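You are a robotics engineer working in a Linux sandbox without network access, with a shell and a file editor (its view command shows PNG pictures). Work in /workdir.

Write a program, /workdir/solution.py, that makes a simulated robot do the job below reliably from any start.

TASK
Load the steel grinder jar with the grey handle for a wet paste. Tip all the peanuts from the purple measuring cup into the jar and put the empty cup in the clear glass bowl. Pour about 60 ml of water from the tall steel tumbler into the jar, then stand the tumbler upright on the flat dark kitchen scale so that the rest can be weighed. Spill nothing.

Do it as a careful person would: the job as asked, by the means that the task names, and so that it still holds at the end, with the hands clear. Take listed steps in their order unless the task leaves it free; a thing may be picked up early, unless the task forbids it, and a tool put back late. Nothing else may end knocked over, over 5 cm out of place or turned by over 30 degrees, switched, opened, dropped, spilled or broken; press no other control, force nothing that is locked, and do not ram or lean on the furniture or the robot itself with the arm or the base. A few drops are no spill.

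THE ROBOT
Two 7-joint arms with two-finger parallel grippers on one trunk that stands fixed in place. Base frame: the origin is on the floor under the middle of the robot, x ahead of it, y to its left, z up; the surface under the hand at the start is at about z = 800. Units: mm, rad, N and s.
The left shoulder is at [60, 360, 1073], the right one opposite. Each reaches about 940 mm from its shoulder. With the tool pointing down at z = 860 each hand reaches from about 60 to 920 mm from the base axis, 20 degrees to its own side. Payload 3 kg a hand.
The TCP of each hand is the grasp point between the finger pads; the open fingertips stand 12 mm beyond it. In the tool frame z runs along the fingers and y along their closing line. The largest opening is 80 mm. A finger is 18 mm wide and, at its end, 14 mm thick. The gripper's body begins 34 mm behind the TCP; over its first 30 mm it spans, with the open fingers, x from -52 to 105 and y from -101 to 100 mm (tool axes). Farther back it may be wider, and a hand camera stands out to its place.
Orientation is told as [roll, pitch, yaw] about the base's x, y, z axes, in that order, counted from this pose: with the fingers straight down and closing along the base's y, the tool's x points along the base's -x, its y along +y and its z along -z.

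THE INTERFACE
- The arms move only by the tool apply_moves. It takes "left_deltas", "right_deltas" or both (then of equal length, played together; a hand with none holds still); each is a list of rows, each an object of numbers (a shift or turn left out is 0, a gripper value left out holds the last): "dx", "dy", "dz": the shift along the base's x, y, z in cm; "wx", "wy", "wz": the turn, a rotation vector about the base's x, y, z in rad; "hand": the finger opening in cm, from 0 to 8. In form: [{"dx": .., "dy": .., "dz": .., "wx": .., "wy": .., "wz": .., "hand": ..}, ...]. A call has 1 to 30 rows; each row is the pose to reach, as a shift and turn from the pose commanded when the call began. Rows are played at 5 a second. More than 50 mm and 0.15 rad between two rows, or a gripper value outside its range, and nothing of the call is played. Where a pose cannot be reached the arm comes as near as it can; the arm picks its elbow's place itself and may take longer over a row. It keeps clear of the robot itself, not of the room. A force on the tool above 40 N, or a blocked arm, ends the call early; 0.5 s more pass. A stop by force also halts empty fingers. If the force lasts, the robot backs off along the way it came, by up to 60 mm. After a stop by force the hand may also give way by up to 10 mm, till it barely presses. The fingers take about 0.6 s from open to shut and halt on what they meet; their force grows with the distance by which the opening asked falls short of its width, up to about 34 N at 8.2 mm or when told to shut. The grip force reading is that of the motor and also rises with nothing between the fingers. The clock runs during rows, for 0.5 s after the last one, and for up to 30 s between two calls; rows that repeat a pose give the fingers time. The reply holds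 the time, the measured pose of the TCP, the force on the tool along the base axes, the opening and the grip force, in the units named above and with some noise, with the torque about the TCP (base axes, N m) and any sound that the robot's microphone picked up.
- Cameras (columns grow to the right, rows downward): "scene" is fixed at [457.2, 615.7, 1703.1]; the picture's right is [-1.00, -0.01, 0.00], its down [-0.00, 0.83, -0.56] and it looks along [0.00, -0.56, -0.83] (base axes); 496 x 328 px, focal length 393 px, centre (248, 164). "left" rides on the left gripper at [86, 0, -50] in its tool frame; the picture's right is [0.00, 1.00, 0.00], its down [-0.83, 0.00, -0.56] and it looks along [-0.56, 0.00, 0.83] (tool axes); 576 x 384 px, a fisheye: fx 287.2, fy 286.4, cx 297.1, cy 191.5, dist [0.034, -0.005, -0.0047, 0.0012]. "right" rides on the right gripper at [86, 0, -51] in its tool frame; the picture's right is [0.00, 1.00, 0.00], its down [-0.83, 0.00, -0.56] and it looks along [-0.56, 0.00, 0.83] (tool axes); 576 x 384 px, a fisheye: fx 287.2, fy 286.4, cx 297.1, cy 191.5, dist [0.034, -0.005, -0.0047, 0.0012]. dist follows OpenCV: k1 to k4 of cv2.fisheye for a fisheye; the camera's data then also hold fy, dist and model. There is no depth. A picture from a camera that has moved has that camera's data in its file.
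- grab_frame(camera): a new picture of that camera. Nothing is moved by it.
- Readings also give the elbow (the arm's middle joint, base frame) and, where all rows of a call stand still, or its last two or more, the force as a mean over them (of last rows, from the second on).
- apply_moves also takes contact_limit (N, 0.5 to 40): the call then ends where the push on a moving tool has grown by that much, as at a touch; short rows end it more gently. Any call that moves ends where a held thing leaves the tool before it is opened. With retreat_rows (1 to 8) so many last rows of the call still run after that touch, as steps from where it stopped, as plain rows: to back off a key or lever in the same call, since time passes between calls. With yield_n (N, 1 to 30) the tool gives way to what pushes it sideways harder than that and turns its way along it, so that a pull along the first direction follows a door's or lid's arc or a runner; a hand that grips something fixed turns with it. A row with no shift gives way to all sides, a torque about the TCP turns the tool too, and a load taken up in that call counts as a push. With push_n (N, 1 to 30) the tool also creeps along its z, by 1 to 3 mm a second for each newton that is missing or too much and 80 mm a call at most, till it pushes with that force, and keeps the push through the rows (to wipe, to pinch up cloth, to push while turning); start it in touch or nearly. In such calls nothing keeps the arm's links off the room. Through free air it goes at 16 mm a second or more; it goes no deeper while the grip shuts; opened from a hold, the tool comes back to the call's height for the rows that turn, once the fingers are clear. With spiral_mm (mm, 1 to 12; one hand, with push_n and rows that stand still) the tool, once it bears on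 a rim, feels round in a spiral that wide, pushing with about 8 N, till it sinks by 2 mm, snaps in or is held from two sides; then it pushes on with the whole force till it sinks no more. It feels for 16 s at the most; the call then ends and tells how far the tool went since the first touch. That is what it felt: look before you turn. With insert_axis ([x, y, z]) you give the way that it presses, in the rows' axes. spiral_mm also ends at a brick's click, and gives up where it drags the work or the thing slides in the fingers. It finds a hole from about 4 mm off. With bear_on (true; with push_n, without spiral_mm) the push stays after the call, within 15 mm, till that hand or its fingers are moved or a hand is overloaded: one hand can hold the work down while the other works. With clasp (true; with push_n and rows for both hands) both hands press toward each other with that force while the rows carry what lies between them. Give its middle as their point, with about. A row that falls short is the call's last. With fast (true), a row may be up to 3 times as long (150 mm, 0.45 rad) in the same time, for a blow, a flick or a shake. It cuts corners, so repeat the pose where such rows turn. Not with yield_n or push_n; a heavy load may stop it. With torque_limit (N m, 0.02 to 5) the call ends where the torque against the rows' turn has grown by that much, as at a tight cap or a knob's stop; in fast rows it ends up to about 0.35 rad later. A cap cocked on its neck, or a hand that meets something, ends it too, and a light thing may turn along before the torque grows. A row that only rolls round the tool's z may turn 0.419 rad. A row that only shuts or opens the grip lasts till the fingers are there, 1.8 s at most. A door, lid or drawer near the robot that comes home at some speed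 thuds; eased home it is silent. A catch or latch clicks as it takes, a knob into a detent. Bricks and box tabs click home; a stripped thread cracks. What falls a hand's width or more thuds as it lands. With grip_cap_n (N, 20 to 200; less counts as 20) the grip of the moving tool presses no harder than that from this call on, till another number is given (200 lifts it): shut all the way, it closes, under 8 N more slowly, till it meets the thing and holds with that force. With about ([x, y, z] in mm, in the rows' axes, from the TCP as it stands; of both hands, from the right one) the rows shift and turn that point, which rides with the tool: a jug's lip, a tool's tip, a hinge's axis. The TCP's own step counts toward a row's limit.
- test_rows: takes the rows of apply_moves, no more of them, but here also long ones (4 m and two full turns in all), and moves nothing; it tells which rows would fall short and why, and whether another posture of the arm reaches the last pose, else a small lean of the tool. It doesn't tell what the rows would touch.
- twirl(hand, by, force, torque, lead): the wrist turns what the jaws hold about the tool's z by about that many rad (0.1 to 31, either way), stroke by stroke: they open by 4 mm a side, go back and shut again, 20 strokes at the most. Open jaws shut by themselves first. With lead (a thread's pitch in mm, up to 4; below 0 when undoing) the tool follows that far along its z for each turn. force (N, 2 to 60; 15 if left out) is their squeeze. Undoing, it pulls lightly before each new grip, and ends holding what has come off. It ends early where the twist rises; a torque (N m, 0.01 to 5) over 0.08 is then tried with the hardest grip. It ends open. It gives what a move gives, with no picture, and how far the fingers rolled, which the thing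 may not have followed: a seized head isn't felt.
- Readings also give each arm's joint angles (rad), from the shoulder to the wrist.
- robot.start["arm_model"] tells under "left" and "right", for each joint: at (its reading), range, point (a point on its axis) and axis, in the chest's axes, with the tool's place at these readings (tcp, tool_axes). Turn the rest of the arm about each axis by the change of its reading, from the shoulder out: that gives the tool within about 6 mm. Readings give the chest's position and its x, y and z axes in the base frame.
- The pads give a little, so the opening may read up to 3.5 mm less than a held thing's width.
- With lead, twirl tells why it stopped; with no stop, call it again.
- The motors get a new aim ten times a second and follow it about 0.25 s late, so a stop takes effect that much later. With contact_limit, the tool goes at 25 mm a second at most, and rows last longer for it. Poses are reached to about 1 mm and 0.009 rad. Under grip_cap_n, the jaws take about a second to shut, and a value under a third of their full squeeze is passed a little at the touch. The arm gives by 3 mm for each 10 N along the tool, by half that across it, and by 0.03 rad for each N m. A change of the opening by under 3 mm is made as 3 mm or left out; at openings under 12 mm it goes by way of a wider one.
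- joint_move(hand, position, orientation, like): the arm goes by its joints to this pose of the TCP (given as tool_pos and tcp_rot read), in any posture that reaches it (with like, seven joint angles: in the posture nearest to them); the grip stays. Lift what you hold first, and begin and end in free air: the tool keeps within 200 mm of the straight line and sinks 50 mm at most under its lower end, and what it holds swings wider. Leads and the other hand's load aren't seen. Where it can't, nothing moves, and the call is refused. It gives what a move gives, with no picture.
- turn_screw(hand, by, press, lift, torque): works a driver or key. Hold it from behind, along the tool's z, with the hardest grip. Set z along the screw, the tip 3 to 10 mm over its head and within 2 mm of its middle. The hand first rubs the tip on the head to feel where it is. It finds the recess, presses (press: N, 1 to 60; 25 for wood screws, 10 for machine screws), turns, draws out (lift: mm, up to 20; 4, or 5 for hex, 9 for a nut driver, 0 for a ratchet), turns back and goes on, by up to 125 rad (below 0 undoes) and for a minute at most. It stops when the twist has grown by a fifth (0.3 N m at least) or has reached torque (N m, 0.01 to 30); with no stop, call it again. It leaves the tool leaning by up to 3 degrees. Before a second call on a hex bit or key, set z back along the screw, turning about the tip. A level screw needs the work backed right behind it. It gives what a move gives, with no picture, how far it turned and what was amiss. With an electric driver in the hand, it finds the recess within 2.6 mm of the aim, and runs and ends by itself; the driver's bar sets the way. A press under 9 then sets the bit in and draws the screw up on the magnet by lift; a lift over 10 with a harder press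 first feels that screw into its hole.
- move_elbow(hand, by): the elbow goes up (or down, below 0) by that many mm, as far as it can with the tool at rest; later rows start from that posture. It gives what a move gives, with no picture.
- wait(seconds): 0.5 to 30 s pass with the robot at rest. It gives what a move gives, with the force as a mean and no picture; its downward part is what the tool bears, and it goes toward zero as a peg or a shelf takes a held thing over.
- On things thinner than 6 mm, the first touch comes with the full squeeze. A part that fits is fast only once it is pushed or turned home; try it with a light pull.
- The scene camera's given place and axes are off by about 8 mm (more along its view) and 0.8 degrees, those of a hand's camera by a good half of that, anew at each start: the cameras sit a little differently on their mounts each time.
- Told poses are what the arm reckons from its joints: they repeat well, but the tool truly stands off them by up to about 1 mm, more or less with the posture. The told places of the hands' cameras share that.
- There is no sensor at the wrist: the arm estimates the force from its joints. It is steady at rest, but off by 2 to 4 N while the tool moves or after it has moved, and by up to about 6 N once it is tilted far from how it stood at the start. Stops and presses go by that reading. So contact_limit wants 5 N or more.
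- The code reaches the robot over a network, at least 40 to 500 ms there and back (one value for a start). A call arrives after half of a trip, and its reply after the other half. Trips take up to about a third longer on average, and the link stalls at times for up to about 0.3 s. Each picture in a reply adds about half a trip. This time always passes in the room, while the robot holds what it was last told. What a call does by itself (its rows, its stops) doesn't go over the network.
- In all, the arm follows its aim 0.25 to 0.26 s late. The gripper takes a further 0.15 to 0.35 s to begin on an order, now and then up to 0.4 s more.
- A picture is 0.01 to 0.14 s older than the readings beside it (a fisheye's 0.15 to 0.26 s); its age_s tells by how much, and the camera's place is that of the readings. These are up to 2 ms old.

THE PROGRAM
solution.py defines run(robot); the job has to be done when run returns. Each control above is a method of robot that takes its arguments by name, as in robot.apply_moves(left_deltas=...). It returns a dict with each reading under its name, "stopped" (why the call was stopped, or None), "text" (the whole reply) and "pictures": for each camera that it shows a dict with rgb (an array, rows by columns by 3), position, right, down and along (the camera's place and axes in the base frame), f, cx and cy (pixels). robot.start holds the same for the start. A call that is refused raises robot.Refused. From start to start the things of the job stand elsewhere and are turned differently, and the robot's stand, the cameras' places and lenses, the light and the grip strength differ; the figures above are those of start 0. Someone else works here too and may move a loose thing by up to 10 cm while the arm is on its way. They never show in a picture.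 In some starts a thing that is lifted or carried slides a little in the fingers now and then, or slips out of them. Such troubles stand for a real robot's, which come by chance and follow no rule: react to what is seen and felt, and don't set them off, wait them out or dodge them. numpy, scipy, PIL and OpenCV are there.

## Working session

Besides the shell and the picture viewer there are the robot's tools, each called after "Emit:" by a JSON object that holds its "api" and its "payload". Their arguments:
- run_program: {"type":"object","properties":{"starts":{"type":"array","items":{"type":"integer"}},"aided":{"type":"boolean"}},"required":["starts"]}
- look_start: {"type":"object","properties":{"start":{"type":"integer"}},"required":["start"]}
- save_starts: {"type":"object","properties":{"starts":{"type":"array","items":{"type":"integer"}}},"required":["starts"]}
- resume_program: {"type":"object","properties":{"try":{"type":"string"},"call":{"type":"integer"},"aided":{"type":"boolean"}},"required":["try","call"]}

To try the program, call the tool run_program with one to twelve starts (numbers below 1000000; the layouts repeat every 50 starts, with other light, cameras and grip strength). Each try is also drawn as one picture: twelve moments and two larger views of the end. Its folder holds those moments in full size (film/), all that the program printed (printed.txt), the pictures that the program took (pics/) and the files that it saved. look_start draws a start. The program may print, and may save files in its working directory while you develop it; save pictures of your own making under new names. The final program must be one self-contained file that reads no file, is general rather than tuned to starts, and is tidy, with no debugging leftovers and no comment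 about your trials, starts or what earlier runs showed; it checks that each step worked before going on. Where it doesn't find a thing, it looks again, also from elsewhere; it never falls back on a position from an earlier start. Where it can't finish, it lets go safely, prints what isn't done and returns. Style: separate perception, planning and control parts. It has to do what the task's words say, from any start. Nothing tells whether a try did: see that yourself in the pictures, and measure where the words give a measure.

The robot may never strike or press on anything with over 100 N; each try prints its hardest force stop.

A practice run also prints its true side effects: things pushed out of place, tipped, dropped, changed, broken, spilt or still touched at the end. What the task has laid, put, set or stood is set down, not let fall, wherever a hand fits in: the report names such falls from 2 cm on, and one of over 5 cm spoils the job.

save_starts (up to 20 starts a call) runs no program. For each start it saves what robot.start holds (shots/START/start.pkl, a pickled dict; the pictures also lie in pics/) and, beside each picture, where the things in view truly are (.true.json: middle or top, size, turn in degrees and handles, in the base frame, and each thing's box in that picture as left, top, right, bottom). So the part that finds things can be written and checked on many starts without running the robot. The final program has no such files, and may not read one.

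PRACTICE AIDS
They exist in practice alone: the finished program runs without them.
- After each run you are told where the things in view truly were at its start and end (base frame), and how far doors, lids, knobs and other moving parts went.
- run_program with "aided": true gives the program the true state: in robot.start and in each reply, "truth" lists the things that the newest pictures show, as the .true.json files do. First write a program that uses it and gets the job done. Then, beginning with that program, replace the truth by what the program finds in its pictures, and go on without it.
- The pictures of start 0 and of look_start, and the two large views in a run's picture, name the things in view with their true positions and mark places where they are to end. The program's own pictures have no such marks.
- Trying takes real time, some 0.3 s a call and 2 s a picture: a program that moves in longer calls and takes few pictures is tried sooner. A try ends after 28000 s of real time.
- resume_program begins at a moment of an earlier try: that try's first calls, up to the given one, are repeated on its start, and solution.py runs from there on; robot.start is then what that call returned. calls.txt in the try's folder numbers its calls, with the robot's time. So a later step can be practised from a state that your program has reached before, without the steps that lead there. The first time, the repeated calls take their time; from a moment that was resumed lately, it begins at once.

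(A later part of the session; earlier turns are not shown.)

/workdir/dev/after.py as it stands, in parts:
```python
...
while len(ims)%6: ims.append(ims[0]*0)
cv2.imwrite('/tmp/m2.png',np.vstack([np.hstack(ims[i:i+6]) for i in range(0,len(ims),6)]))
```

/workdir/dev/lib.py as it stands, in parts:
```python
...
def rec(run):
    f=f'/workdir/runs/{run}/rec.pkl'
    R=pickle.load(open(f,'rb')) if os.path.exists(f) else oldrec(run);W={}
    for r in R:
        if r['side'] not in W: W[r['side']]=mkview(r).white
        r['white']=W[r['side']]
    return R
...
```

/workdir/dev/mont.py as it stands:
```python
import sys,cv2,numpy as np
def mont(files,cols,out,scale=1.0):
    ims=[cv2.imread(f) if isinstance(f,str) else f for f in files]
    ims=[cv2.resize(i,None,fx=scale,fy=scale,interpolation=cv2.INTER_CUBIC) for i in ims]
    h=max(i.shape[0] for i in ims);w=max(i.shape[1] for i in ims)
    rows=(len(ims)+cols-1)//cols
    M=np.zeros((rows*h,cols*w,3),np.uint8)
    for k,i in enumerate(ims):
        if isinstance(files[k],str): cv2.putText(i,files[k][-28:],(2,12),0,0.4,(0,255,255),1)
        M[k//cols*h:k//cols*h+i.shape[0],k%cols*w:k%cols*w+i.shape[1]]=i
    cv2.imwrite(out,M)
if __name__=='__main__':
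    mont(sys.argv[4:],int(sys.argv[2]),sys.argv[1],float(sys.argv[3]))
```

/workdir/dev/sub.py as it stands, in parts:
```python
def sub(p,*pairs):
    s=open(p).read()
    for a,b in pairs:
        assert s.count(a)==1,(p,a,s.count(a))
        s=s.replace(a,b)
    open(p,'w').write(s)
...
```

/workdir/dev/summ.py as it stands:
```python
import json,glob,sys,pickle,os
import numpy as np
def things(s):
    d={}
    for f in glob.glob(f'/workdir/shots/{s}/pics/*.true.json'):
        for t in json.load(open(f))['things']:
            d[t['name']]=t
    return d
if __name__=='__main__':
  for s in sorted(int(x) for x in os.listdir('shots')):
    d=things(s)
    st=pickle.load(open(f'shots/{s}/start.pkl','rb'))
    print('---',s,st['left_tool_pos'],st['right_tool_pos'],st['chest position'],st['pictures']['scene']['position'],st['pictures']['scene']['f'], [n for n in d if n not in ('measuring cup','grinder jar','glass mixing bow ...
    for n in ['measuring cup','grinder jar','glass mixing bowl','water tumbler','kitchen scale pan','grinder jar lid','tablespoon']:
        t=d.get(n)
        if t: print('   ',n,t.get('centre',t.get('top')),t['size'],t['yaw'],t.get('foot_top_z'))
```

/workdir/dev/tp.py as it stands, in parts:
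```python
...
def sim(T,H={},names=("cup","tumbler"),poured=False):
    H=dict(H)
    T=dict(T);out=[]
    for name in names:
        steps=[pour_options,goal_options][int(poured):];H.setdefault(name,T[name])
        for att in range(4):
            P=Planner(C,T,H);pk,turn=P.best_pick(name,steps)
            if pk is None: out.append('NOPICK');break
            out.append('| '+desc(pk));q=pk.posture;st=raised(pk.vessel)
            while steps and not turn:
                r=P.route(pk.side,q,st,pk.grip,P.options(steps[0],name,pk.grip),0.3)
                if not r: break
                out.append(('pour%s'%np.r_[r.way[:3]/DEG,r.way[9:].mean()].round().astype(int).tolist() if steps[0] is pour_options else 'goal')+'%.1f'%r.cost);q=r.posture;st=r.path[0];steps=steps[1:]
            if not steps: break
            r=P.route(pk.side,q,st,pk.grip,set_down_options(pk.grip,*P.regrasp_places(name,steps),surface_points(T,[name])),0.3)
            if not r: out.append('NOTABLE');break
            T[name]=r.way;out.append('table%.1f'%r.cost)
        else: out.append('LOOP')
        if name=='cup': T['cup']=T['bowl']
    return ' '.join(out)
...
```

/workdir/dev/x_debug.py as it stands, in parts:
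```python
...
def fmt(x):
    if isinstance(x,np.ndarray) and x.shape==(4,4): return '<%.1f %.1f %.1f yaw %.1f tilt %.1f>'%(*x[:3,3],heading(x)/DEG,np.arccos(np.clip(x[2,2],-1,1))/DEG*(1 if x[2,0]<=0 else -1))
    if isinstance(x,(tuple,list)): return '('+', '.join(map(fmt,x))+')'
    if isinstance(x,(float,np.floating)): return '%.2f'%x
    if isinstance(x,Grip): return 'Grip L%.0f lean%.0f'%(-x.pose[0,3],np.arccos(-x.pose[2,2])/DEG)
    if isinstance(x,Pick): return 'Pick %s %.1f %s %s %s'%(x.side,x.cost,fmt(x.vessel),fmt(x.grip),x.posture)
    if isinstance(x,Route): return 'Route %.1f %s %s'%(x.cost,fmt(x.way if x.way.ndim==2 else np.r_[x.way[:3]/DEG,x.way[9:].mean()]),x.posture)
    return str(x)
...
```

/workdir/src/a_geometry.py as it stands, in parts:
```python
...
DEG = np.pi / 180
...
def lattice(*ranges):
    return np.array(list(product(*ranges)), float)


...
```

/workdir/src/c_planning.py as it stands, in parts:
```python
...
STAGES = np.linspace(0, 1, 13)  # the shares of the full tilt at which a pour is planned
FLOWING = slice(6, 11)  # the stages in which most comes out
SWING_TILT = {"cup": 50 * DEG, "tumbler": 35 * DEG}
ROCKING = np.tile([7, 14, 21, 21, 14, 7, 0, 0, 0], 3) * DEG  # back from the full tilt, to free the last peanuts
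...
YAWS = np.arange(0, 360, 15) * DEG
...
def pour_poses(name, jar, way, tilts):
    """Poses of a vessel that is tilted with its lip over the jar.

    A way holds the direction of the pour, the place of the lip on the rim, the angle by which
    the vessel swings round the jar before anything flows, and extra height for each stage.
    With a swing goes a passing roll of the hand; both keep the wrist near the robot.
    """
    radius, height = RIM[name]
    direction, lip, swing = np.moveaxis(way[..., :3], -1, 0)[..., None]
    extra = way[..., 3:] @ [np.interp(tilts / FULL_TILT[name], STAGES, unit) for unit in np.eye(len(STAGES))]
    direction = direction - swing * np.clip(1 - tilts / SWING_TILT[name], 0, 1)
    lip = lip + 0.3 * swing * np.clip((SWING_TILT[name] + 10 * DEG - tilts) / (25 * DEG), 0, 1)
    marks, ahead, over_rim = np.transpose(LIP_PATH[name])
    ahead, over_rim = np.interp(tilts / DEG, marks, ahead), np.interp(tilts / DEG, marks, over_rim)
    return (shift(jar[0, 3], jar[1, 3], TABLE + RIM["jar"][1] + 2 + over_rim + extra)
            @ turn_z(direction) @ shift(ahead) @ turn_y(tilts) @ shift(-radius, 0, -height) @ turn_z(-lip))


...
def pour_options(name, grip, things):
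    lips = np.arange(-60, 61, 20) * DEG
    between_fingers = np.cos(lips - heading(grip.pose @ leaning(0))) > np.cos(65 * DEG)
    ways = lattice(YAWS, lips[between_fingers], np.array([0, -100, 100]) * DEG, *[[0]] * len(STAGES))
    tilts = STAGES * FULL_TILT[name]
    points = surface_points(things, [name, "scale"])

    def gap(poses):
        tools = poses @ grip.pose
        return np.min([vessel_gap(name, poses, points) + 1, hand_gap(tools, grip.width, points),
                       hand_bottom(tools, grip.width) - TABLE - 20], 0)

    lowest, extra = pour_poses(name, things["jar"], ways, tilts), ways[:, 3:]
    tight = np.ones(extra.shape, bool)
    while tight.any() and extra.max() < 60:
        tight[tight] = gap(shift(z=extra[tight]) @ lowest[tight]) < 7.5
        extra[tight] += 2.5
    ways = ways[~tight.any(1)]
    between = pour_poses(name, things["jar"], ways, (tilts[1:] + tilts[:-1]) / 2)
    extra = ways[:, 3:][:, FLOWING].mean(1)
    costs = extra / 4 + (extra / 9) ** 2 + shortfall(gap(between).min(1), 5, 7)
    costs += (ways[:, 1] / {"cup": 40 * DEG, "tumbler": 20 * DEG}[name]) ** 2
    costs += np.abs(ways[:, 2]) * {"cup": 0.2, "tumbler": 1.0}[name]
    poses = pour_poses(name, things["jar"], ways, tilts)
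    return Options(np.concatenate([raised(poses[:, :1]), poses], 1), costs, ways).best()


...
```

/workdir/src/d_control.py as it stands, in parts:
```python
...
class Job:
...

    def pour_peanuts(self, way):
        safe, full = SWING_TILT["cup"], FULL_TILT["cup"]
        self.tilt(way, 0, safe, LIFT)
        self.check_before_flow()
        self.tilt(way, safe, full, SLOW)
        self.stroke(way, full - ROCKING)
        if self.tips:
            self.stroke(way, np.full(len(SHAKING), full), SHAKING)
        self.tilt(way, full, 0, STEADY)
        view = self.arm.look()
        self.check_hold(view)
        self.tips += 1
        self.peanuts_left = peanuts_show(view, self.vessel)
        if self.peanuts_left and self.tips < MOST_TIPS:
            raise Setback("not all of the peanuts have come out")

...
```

```bash
cd /workdir/dev; python3 - <<'E'
from sub import *
sub(C,('''    A way holds the direction of the pour, the place of the lip on the rim, the angle by which
    the vessel swings round the jar before anything flows, and extra height for each stage.
    With a swing goes a passing roll of the hand; both keep the wrist near the robot.
''','''    A way holds the direction of the pour, the place of the lip on the rim, a swing round the jar
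    and a roll of the hand, and extra height for each stage. The swing and the roll keep the
    wrist near the robot; both have faded when the contents begin to flow.
'''),
('direction, lip, swing = np.moveaxis(way[..., :3], -1, 0)[..., None]','direction, lip, swing, roll = np.moveaxis(way[..., :4], -1, 0)[..., None]'),
('extra = way[..., 3:] @','extra = way[..., 4:] @'),
('''    lip = lip + 0.3 * swing * np.clip((SWING_TILT[name] + 10 * DEG - tilts) / (25 * DEG), 0, 1)
''','''    lip = lip + roll * np.clip((SWING_TILT[name] + np.abs(roll) / 1.5 - 10 * DEG - tilts) / (25 * DEG), 0, 1)
'''),
('''    ways = lattice(YAWS, lips[between_fingers], np.array([0, -100, 100]) * DEG, *[[0]] * len(STAGES))
''','''    ways = np.array([(direction, lip, *swing, *np.zeros(len(STAGES)))
                     for direction, lip, swing in product(YAWS, lips[between_fingers], SWINGS[name])])
'''),
('''SWING_TILT = {''','''SWINGS = {"cup": np.array([(0, 0), (-100, -30), (100, 30), (-100, -45), (100, 45)]) * DEG,  # each with its roll
          "tumbler": np.array([(0, 0), (-100, -30), (100, 30)]) * DEG}
SWING_TILT = {'''),
('ways, tilts), ways[:, 3:]','ways, tilts), ways[:, 4:]'),
('extra = ways[:, 3:][:, FLOWING]','extra = ways[:, 4:][:, FLOWING]'),
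('''{"cup": 0.2, "tumbler": 1.0}[name]
''','''{"cup": 0.2, "tumbler": 1.0}[name] + 1.5 * (np.abs(ways[:, 3]) > 40 * DEG)
'''))
E
sed -i 's/x.way\[:3\]\/DEG,x.way\[9:\]/x.way[:4]\/DEG,x.way[10:]/' x_debug.py; sed -i 's/r.way\[:3\]\/DEG,r.way\[9:\]/r.way[:4]\/DEG,r.way[10:]/' tp.py; grep -n "3:\]" ../src/c_planning.py ../src/d_control.py; pkill -f tp.py; (python3 tp.py 102 103; python3 tp.py 12 13; python3 tp.py 1 2) > /tmp/a.txt & (python3 tp.py 18 19; python3 tp.py 28 30; python3 tp.py 13 15) >/tmp/b.txt; wait; cat /tmp/a.txt /tmp/b.txt; cd ..; sh dev/build.sh
```

```text
../src/c_planning.py:329:    gaps = hand_gap(paths[:, -3:] @ grip.pose, grip.opening, points).min(1)
102 | l lean18 yaw-0 c0.0 table7.8 | r lean36 yaw-0 c1.7 pour[225, 0, -100, -45, 6]4.2 goal1.2 | r lean34 yaw-0 c0.0 pour[285, -60, 0, 0, 5]10.1 goal0.3 109s
12 | l lean36 yaw-0 c0.5 pour[105, 0, 100, 30, 3]3.6 table1.5 | r lean28 yaw-0 c0.1 goal0.9 | l lean34 yaw-0 c0.0 pour[75, 20, 0, 0, 0]2.3 goal0.4 56s
1 | r lean28 yaw20 c0.5 pour[255, 20, -100, -30, 5]3.4 goal1.3 | l lean34 yaw-0 c0.0 pour[60, 0, 0, 0, 0]0.3 goal0.2 34s
18 | l lean28 yaw20 c0.6 pour[120, 20, -100, -30, 10]4.6 goal0.9 | l lean34 yaw-0 c0.0 pour[75, 0, 0, 0, 0]0.3 goal0.2 71s
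28 | r lean36 yaw-0 c0.3 pour[120, 0, 0, 0, 9]2.9 goal2.3 | l lean34 yaw-0 c0.0 pour[60, 0, 0, 0, 0]0.4 goal0.2 59s
29 | l lean36 yaw-0 c0.4 pour[105, 0, 0, 0, 0]1.0 goal1.1 | l lean34 yaw-0 c0.0 pour[60, 0, 0, 0, 0]0.2 goal0.2 42s
13 | l lean28 yaw-20 c0.5 pour[120, -20, 100, 30, 10]3.4 goal0.8 | l lean34 yaw-0 c0.0 pour[60, 0, 0, 0, 1]0.3 goal0.2 15s
14 | l lean28 yaw20 c0.7 pour[120, 20, 100, 30, 9]2.8 goal0.8 | l lean34 yaw-0 c0.0 pour[60, 0, 0, 0, 0]0.3 goal0.2 32s
```

Emit:
{"api": "run_program", "payload": {"starts": [22,29,24,26], "aided": true}}

```text
start 22: the program ran to its end; ended at 381 s after 162 calls; force stops 0; side effects: none; picture: runs/050_start22/film.png
truly, at the start (base frame, mm): measuring cup middle [481.0, -66.0, 817.0], turned 146.0 degrees; grinder jar middle [722.0, 33.0, 856.0], turned 19.0 degrees; glass mixing bowl middle [294.0, -256.0, 844.0], turned 180.0 degrees; water tumbler middle [290.0, -19.0, 848.0], turned 14.0 degrees; kitchen scale pan top [378.0, 300.0, 818.0], turned -90.0 degrees; lid latch middle [653.0, 10.0, 904.0], slid to 0.0 (shut 0.0, open 9.0); grinder jar lid middle [595.0, 335.0, 823.0], turned -90.0 degrees; jar spindle middle [744.0, 40.0, 831.0], turned to -0.0 degrees (shut 0.0, open 360.0); pulse button middle [740.0, 431.0, 874.0], slid to -0.0 (shut 0.0, open 4.0); kitchen scale middle [360.0, 300.0, 809.0], turned -90.0 degrees; drive coupler middle [840.0, 470.0, 954.0], turned to -0.0 degrees (shut 0.0, open 360.0)
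truly, at the end (base frame, mm): measuring cup middle [279.0, -251.0, 823.0], turned -178.0 degrees; grinder jar middle [722.0, 33.0, 856.0], turned 19.0 degrees; glass mixing bowl middle [293.0, -256.0, 844.0], turned 178.0 degrees; water tumbler middle [379.0, 299.0, 866.0], turned 45.0 degrees; kitchen scale pan top [378.0, 300.0, 818.0], turned -90.0 degrees
truly, parts that move: lid latch slides from 0 (shut) to 9 (open) mm: 0 at the start, 0 to 0 on the way, 0 at the end; jar spindle turns from 0 (shut) to 360 (open) degrees: -0 at the start, -0 to -0 on the way, 0 at the end; pulse button slides from 0 (shut) to 4 (open) mm: -0 at the start, -0 to -0 on the way, -0 at the end; drive coupler turns from 0 (shut) to 360 (open) degrees: -0 at the start, -0 to -0 on the way, -0 at the end; speed dial turns from 0 (shut) to 135 (open) degrees: 0 at the start, 0 to 0 on the way, 0 at the end; kitchen scale tare button slides from 0 (shut) to 2 (open) mm: -0 at the start, -0 to -0 on the way, -0 at the end
Trying anew: not all of the peanuts have come out.
Trying anew: not all of the peanuts have come out.
Poured 59 ml of water.
The job is done.

start 29: the program ran to its end; ended at 359 s after 146 calls; force stops 0; side effects: none; picture: runs/050_start29/film.png
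truly, at the start (base frame, mm): measuring cup middle [457.0, 20.0, 817.0], turned 161.0 degrees; grinder jar middle [716.0, 190.0, 856.0], turned 97.0 degrees; glass mixing bowl middle [382.0, -342.0, 844.0], turned -11.0 degrees; water tumbler middle [610.0, 26.0, 848.0], turned -59.0 degrees; kitchen scale pan top [428.0, 350.0, 818.0], turned -90.0 degrees; lid latch middle [723.0, 118.0, 904.0], slid to 0.0 (shut 0.0, open 9.0)
truly, at the end (base frame, mm): measuring cup middle [369.0, -334.0, 824.0], turned 174.0 degrees; grinder jar middle [716.0, 190.0, 856.0], turned 96.0 degrees; glass mixing bowl middle [382.0, -342.0, 844.0], turned -11.0 degrees; water tumbler middle [421.0, 349.0, 866.0], turned 0.0 degrees; kitchen scale pan top [428.0, 350.0, 818.0], turned -90.0 degrees
truly, parts that move: lid latch slides from 0 (shut) to 9 (open) mm: 0 at the start, 0 to 0 on the way, 0 at the end; jar spindle turns from 0 (shut) to 360 (open) degrees: -0 at the start, -0.1 to -0 on the way, -0.1 at the end; pulse button slides from 0 (shut) to 4 (open) mm: -0 at the start, -0 to -0 on the way, -0 at the end; kitchen scale tare button slides from 0 (shut) to 2 (open) mm: -0 at the start, -0 to -0 on the way, -0 at the end; speed dial turns from 0 (shut) to 135 (open) degrees: 0 at the start, 0 to 0 on the way, 0 at the end
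Trying anew: the left arm was stopped.
The tumbler has slipped out of the fingers.
Poured 57 ml of water.
The job is done.

start 24: the program ran to its end; ended at 550 s after 207 calls; force stops 0; side effects: none; picture: runs/050_start24/film.png
truly, at the start (base frame, mm): measuring cup middle [513.0, -384.0, 817.0], turned -100.0 degrees; grinder jar middle [663.0, 37.0, 856.0], turned -164.0 degrees; glass mixing bowl middle [302.0, -353.0, 844.0], turned 111.0 degrees; water tumbler middle [488.0, -132.0, 848.0], turned -7.0 degrees; kitchen scale pan top [378.0, 250.0, 818.0], turned -90.0 degrees; lid latch middle [733.0, 57.0, 904.0], slid to 0.0 (shut 0.0, open 9.0); drive coupler middle [840.0, 420.0, 954.0], turned to -0.0 degrees (shut 0.0, open 360.0); pulse button middle [740.0, 381.0, 874.0], slid to -0.0 (shut 0.0, open 4.0); grinder jar lid middle [595.0, 285.0, 823.0], turned -90.0 degrees; jar spindle middle [641.0, 31.0, 831.0], turned to -0.0 degrees (shut 0.0, open 360.0); speed dial middle [735.0, 435.0, 868.0], turned to 0.0 degrees (shut 0.0, open 135.0)
truly, at the end (base frame, mm): measuring cup middle [337.0, -330.0, 843.0], turned 71.0 degrees; grinder jar middle [663.0, 37.0, 856.0], turned -164.0 degrees; glass mixing bowl middle [302.0, -353.0, 844.0], turned 111.0 degrees; water tumbler middle [372.0, 252.0, 866.0], turned 113.0 degrees; kitchen scale pan top [378.0, 250.0, 818.0], turned -90.0 degrees
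truly, parts that move: lid latch slides from 0 (shut) to 9 (open) mm: 0 at the start, 0 to 0 on the way, 0 at the end; drive coupler turns from 0 (shut) to 360 (open) degrees: -0 at the start, -0 to -0 on the way, -0 at the end; pulse button slides from 0 (shut) to 4 (open) mm: -0 at the start, -0 to -0 on the way, -0 at the end; jar spindle turns from 0 (shut) to 360 (open) degrees: -0 at the start, -0 to -0 on the way, -0 at the end; speed dial turns from 0 (shut) to 135 (open) degrees: 0 at the start, 0 to 0 on the way, 0 at the end; kitchen scale tare button slides from 0 (shut) to 2 (open) mm: -0 at the start, -0 to -0 on the way, -0 at the end
Trying anew: the cup is no longer under the hand.
Trying anew: the cup has been moved.
Poured 58 ml of water.
The job is done.

start 26: the program ran to its end; ended at 358 s after 151 calls; force stops 0; side effects: none; picture: runs/050_start26/film.png
truly, at the start (base frame, mm): measuring cup middle [331.0, 157.0, 817.0], turned 121.0 degrees; grinder jar middle [787.0, 53.0, 856.0], turned -172.0 degrees; glass mixing bowl middle [375.0, -253.0, 844.0], turned 180.0 degrees; water tumbler middle [453.0, -2.0, 848.0], turned -140.0 degrees; kitchen scale pan top [428.0, 350.0, 818.0], turned -90.0 degrees; grinder jar lid middle [645.0, 385.0, 823.0], turned -90.0 degrees; pulse button middle [790.0, 481.0, 874.0], slid to -0.0 (shut 0.0, open 4.0)
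truly, at the end (base frame, mm): measuring cup middle [389.0, -248.0, 824.0], turned 45.0 degrees; grinder jar middle [787.0, 53.0, 856.0], turned -172.0 degrees; glass mixing bowl middle [375.0, -253.0, 844.0], turned 180.0 degrees; water tumbler middle [420.0, 348.0, 866.0], turned -125.0 degrees; kitchen scale pan top [428.0, 350.0, 818.0], turned -90.0 degrees
truly, parts that move: pulse button slides from 0 (shut) to 4 (open) mm: -0 at the start, -0 to -0 on the way, -0 at the end; lid latch slides from 0 (shut) to 9 (open) mm: 0 at the start, 0 to 0 on the way, 0 at the end; jar spindle turns from 0 (shut) to 360 (open) degrees: -0 at the start, -0 to -0 on the way, 0 at the end; kitchen scale tare button slides from 0 (shut) to 2 (open) mm: -0 at the start, -0 to -0 on the way, -0 at the end; drive coupler turns from 0 (shut) to 360 (open) degrees: -0 at the start, -0 to -0 on the way, -0 at the end; speed dial turns from 0 (shut) to 135 (open) degrees: 0 at the start, 0 to 0 on the way, 0 at the end
Trying anew: not all of the peanuts have come out.
Poured 59 ml of water.
The job is done.
```

```bash
cd /workdir/dev; grep -E "^ *[0-9.]+ (route|best_pick|held_pose \['cup|peanuts|confirm \['cup)" ../runs/050_start24/log.txt | cut -c1-135 | head -34; grep -E "set_down<put_away" ../runs/050_start24/log.txt | cut -c1-120 | head -8;  grep -E "^ *[0-9.]+ (route|peanuts)" ../runs/050_start2[26]/log.txt | cut -c20-100; cat > t71.py <<'E'
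from lib import *
ims=[]
def add(d,r,box=(124,384,120,470)):
    im=cv2.resize((255*(np.asarray(r['picture']['rgb'])[box[0]:box[1],box[2]:box[3],::-1]/255.)**.75).astype(np.uint8),(296,220),interpolation=cv2.INTER_AREA)
    cv2.putText(im,d+' '+r['tag'],(2,12),0,.4,(0,255,255),1);ims.append(im)
R=[r for r in rec('050_start24') if r['name']=='cup']
for r in R[-3:]: add('24',r,(44,384,70,527))
for d in('050_start22','050_start26'):
    for r in rec(d):
        if r['tag']=='pour_peanuts': add(d[-2:],r)
while len(ims)%4: ims.append(ims[0]*0)
cv2.imwrite('/tmp/m2.png',np.vstack([np.hstack(ims[i:i+4]) for i in range(0,len(ims),4)]))
E
python3 t71.py
```

```text
  74.4 best_pick ['cup'] (Pick right 0.1 <518.1 -347.7 800.0 yaw 80.4 tilt 0.0> Grip L-0 lean18 [ 0.14 -0.07 -0.03  2.43 -0.39  0.91 -1
 116.9 confirm ['cup'] (<519.0 -349.1 800.0 yaw 79.4 tilt 0.0>, False) ((cup, confirm, 0.82, 1.00)) 
 121.4 confirm ['cup'] (<518.5 -349.6 800.0 yaw 79.7 tilt 0.0>, False) ((cup, confirm, 0.81, 1.00)) 
 133.9 route ['right'] Route 7.6 <518.5 -349.6 800.0 yaw -100.3 tilt 0.0> [ 0.02 -0.12 -0.07  2.51  0.45  0.76  1.37] () 
 189.0 best_pick ['cup'] (Pick right 0.3 <518.5 -349.6 800.0 yaw -100.3 tilt 0.0> Grip L-0 lean36 [ 0.27  0.02 -0.05  2.33 -0.63  1.15 
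 230.8 confirm ['cup'] (<518.1 -351.1 800.0 yaw -100.9 tilt 0.0>, False) ((cup, confirm, 0.85, 1.00)) 
 235.2 confirm ['cup'] (<518.0 -351.7 800.0 yaw -100.4 tilt 0.0>, False) ((cup, confirm, 0.77, 0.74)) 
 247.7 held_pose ['cup'] <516.9 -352.0 940.0 yaw -105.1 tilt -0.9> ((0.50, 0.91)) rel <-0.3 -0.9 0.2 yaw -4.7 tilt -0.9>
 247.7 route ['right'] Route 3.5 [255.   0. 100.  30.   0.] [0.41 0.71 0.   1.32 0.64 1.31 1.14] () 
 262.0 held_pose ['cup'] <669.4 17.8 939.5 yaw 121.1 tilt 1.0> ((0.50, 0.91)) rel <-1.7 -0.5 0.1 yaw -3.8 tilt 1.0>
 272.9 held_pose ['cup'] <649.6 66.6 901.7 yaw -111.5 tilt 48.8> ((0.50, 0.89)) rel <-0.1 -0.3 -0.1 yaw 3.0 tilt -1.0>
 297.9 held_pose ['cup'] <667.1 18.8 917.9 yaw 129.6 tilt -0.9> ((0.50, 0.91)) rel <-0.5 0.0 0.4 yaw 4.6 tilt -1.1>
 297.9 held_pose ['cup'] <666.9 19.0 917.9 yaw 130.9 tilt -1.5> ((0.50, 0.91)) rel <-0.4 0.2 -0.5 yaw 1.3 tilt -0.7>
 297.9 peanuts_show [] False ((0.50, 0.91), (0, 0)) 
 299.9 route ['right'] None () 
 299.9 route ['right'] Route 7.2 <518.5 -349.6 800.0 yaw -25.3 tilt 0.0> [ 0.2  -0.21 -0.21  2.68 -1.28  0.35 -1.48] () 
 315.2 held_pose ['cup'] <518.4 -350.7 940.1 yaw -24.3 tilt -0.7> ((0.50, 0.89)) rel <0.3 -0.7 0.2 yaw 1.3 tilt -0.5>
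 319.4 held_pose ['cup'] <518.0 -350.5 845.1 yaw -23.5 tilt 0.8> ((0.50, 0.87)) rel <-0.0 -0.6 0.1 yaw 2.1 tilt 0.9>
 329.4 best_pick ['cup'] (Pick left 0.7 <518.5 -349.6 800.0 yaw -25.3 tilt 0.0> Grip L-0 lean28 [ 0.85  0.93  0.31  1.06 -0.69  0.85 -2
 348.1 confirm ['cup'] (<519.2 -350.2 800.0 yaw -30.6 tilt 0.0>, False) ((cup, confirm, 0.92, 1.00)) 
 352.4 confirm ['cup'] (None, True) ((cup, confirm, 0.05, 0.88)) 
 357.0 best_pick ['cup'] (Pick left 0.6 <519.2 -350.2 800.0 yaw -30.6 tilt 0.0> Grip L-0 lean28 [ 0.83  0.92  0.32  1.09 -0.66  0.8  -2
 365.4 confirm ['cup'] (None, True) ((cup, confirm, 0.02, 1.00)) 
 375.5 best_pick ['cup'] (Pick left 3.1 <486.3 -278.4 800.0 yaw -28.7 tilt 0.0> Grip L-0 lean28 [ 1.14  0.65 -0.14  1.5  -0.44  0.74 -1
 386.2 confirm ['cup'] (<484.4 -278.3 800.0 yaw -29.6 tilt 0.0>, False) ((cup, confirm, 0.91, 1.00)) 
 390.5 confirm ['cup'] (<486.3 -278.6 800.0 yaw -29.5 tilt 0.0>, False) ((cup, confirm, 0.90, 0.95)) 
 402.9 held_pose ['cup'] <485.1 -277.0 940.0 yaw -28.8 tilt 3.7> ((0.54, 0.88)) rel <-2.3 0.4 -0.6 yaw 0.5 tilt 3.6>
 402.9 route ['left'] Route 3.0 <334.1 -355.6 818.8 yaw -109.2 tilt 18.8> [ 0.68  0.68  0.6   1.64 -0.32  0.48 -3.37] () 
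 409.4 held_pose ['cup'] <336.5 -352.0 939.4 yaw -109.7 tilt 5.1> ((0.54, 0.84)) rel <-4.0 0.2 -1.0 yaw -0.7 tilt 5.0>
 414.9 held_pose ['cup'] <333.7 -354.0 863.7 yaw -106.4 tilt 22.9> ((0.55, 0.76)) rel <-3.4 -0.2 -1.5 yaw 3.3 tilt 4.1>
 425.9 best_pick ['tumbler'] (Pick right 0.0 <488.2 -132.5 800.0 yaw -105.0 tilt 0.0> Grip L-0 lean34 [ 0.69  0.14 -0.06  2.01 -0.35  1
 462.1 route ['right'] Route 0.5 [330.   0.   0.   0.   0.] [ 0.53  0.41  0.27  1.73 -0.83  1.01 -1.4 ] () 
 493.9 route ['right'] Route 0.1 <374.0 252.0 818.0 yaw 15.0 tilt 0.0> [ 0.73  0.38  0.49  1.85 -0.97  0.8  -1.59] () 
 413.3   set_down<put_away l [327.2, -366.8, 895.1] w 55.6 g 24.2 F [-0.7, 0.0, -0.2] q [ 0.7   0.95  0.74  1.38 -0.9   
 417.4   set_down<put_away l [327.4, -368.5, 863.6] w 55.6 g 24.3 F [-2.0, -1.1, 1.3] q [ 0.67  1.02  0.75  1.4  -0.9   
 419.9   feel<set_down<put_away l [327.4, -369.0, 851.8] w 55.6 g 24.3 F [-1.2, -1.0, 0.0] q [ 0.68  1.03  0.74  1.39 -0
 421.5   set_opening<let_go<set_down<put_away l [327.4, -368.9, 851.9] w 69.6 g 0.1 F [-1.3, -0.2, -0.2] q [ 0.68  1.03 
 424.2   rise<let_go<set_down<put_away l [327.7, -368.3, 951.6] w 69.6 g 0.1 F [0.5, 1.0, -1.0] q [ 0.63  0.9   0.83  1.
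 502.2   set_down<put_away r [369.5, 252.0, 943.1] w 70.3 g 24.2 F [1.7, 0.5, -1.7] q [ 0.81  0.48  0.39  1.87 -1.11  0.
 506.4   set_down<put_away r [370.3, 252.4, 910.0] w 70.3 g 24.3 F [0.3, 0.9, -1.9] q [ 0.83  0.54  0.37  1.86 -1.17  0.
 509.1   feel<set_down<put_away r [370.7, 252.4, 899.5] w 70.3 g 24.0 F [1.0, 0.7, 1.4] q [ 0.83  0.56  0.36  1.85 -1.19
/log.txt: 121.2 route ['left'] Route 3.1 [105.    0.  100.   30.    7.5] [ 0.1   
/log.txt: 166.2 peanuts_show [] True ((0.54, 0.86), (129, 0)) 
/log.txt: 169.7 route ['left'] Route 13.9 [120.   -20.   100.    30.    26.07] [ 
/log.txt: 212.4 peanuts_show [] True ((0.54, 0.82), (27, 0)) 
/log.txt: 215.7 route ['left'] Route 13.8 [120.   -20.   100.    30.    26.07] [ 
/log.txt: 257.1 peanuts_show [] False ((0.54, 0.77), (0, 0)) 
/log.txt: 258.6 route ['left'] Route 1.3 <308.0 -227.0 820.5 yaw -27.8 tilt 19.4>
/log.txt: 304.1 route ['left'] Route 0.9 [60.  0.  0.  0.  0.] [ 0.57  0.78  0.08
/log.txt: 332.8 route ['left'] Route 0.3 <371.0 300.0 818.0 yaw 120.0 tilt 0.0> [
/log.txt: 124.3 route ['right'] Route 2.2 [ 255.      0.   -100.    -30.      2.8
/log.txt: 171.2 peanuts_show [] True ((0.50, 0.87), (638, 0)) 
/log.txt: 174.8 route ['right'] Route 3.2 [ 255.      0.   -100.    -30.      5.3
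/log.txt: 219.0 peanuts_show [] False ((0.50, 0.88), (0, 0)) 
/log.txt: 220.7 route ['right'] Route 1.6 <384.3 -281.2 820.3 yaw -158.3 tilt 23.
/log.txt: 277.9 route ['left'] Route 1.3 [60. 20.  0.  0.  0.] [ 0.56  0.67  0.01
/log.txt: 306.8 route ['left'] Route 0.2 <422.0 348.0 818.0 yaw 120.0 tilt 0.0> [
```

View /tmp/m2.png

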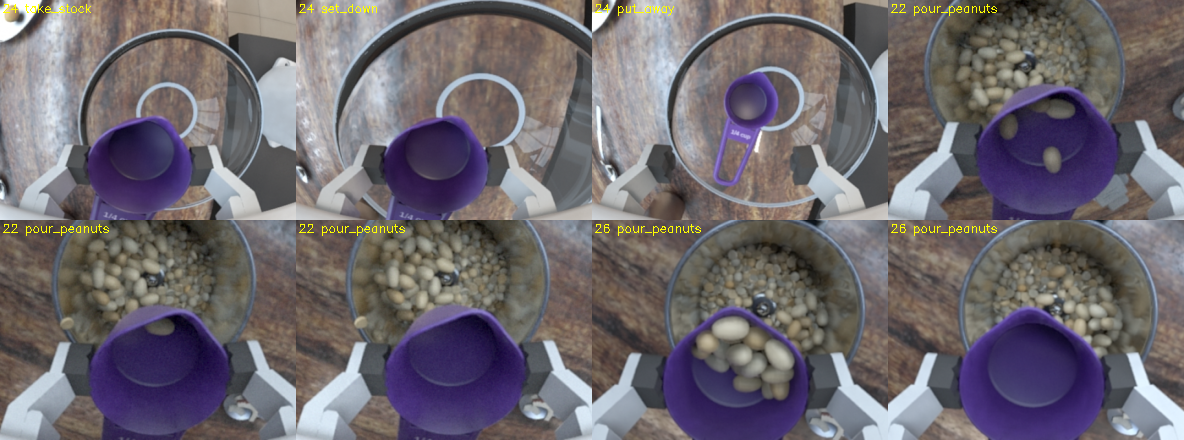

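```bash
cd /workdir; ls; ls src dev; cat dev/final.sh dev/build.sh; wc -l src/*
```

```text
dev
pics
runs
shots
solution.py
src
start0
dev:
after.py
base0.py
build.sh
cal0.py
crops.py
e1.py
e10.py
e11.py
e12.py
e13.py
e2.py
e3.py
e4.py
e5.py
e6.py
e7.py
e8.py
e9.py
ev.py
final.sh
fix004.pkl
ik0.py
lay2.py
lg.sh
lib.py
mont.py
plotlay.py
recm.py
sheet.py
snaps.py
solution_clean_v1.py
solution_clean_v2.py
solution_clean_v3.py
sp.py
src_v2
src_v3
sub.py
summ.py
t1.py
t10.py
t11.py
t12.py
t2.py
t20.py
t21.py
t22.py
t23.py
t24.py
t25.py
t3.py
t30.py
t31.py
t32.py
t33.py
t34.py
t35.py
t36.py
t37.py
t38.py
t4.py
t40.py
t41.py
t42.py
t43.py
t44.py
t5.py
t50.py
t51.py
t52.py
t6.py
t60.py
t61.py
t62.py
t63.py
t64.py
t65.py
t66.py
t67.py
t68.py
t69.py
t7.py
t70.py
t71.py
t8.py
t9.py
tp.py
x_collect.py
x_debug.py
x_grip.py
x_hull.py
x_hull2.py
x_watch.py
y_cuponly.py
y_free.py
y_free2.py
y_free3.py
y_step.py
y_stuck.py
y_wall.py

src:
a_geometry.py
b_perception.py
c_planning.py
d_control.py
cd /workdir
python3 - <<'PY'
import glob,re
parts=[]
for p in sorted(glob.glob('src/[a-d]_*.py')):
    parts.append(''.join(l for l in open(p) if 'DBG' not in l).strip('\n'))
s='\n\n\n'.join(parts)+'\n'
compile(s,'s','exec')
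open('solution.py','w').write(s)
print(len(s.splitlines()),'lines; longest',max(map(len,s.splitlines())))
for i,l in enumerate(s.splitlines(),1):
    if len(l)>120: print(i,len(l),l)
PY
python3 -m pyflakes solution.py 2>&1 | head
python3 -m pycodestyle --max-line-length=120 solution.py 2>&1 | head
grep -n -i -E "DBG|truth|open\(|pickle|imwrite|\.save|debug|trial run|start [0-9]" solution.py
cd /workdir; cat src/[a-d]_*.py dev/x_debug.py > solution.py; python3 -m pyflakes solution.py 2>/dev/null | head; python3 -c "compile(open('/workdir/solution.py').read(),'s','exec')"
  185 src/a_geometry.py
  420 src/b_perception.py
  548 src/c_planning.py
  497 src/d_control.py
 1650 total
```

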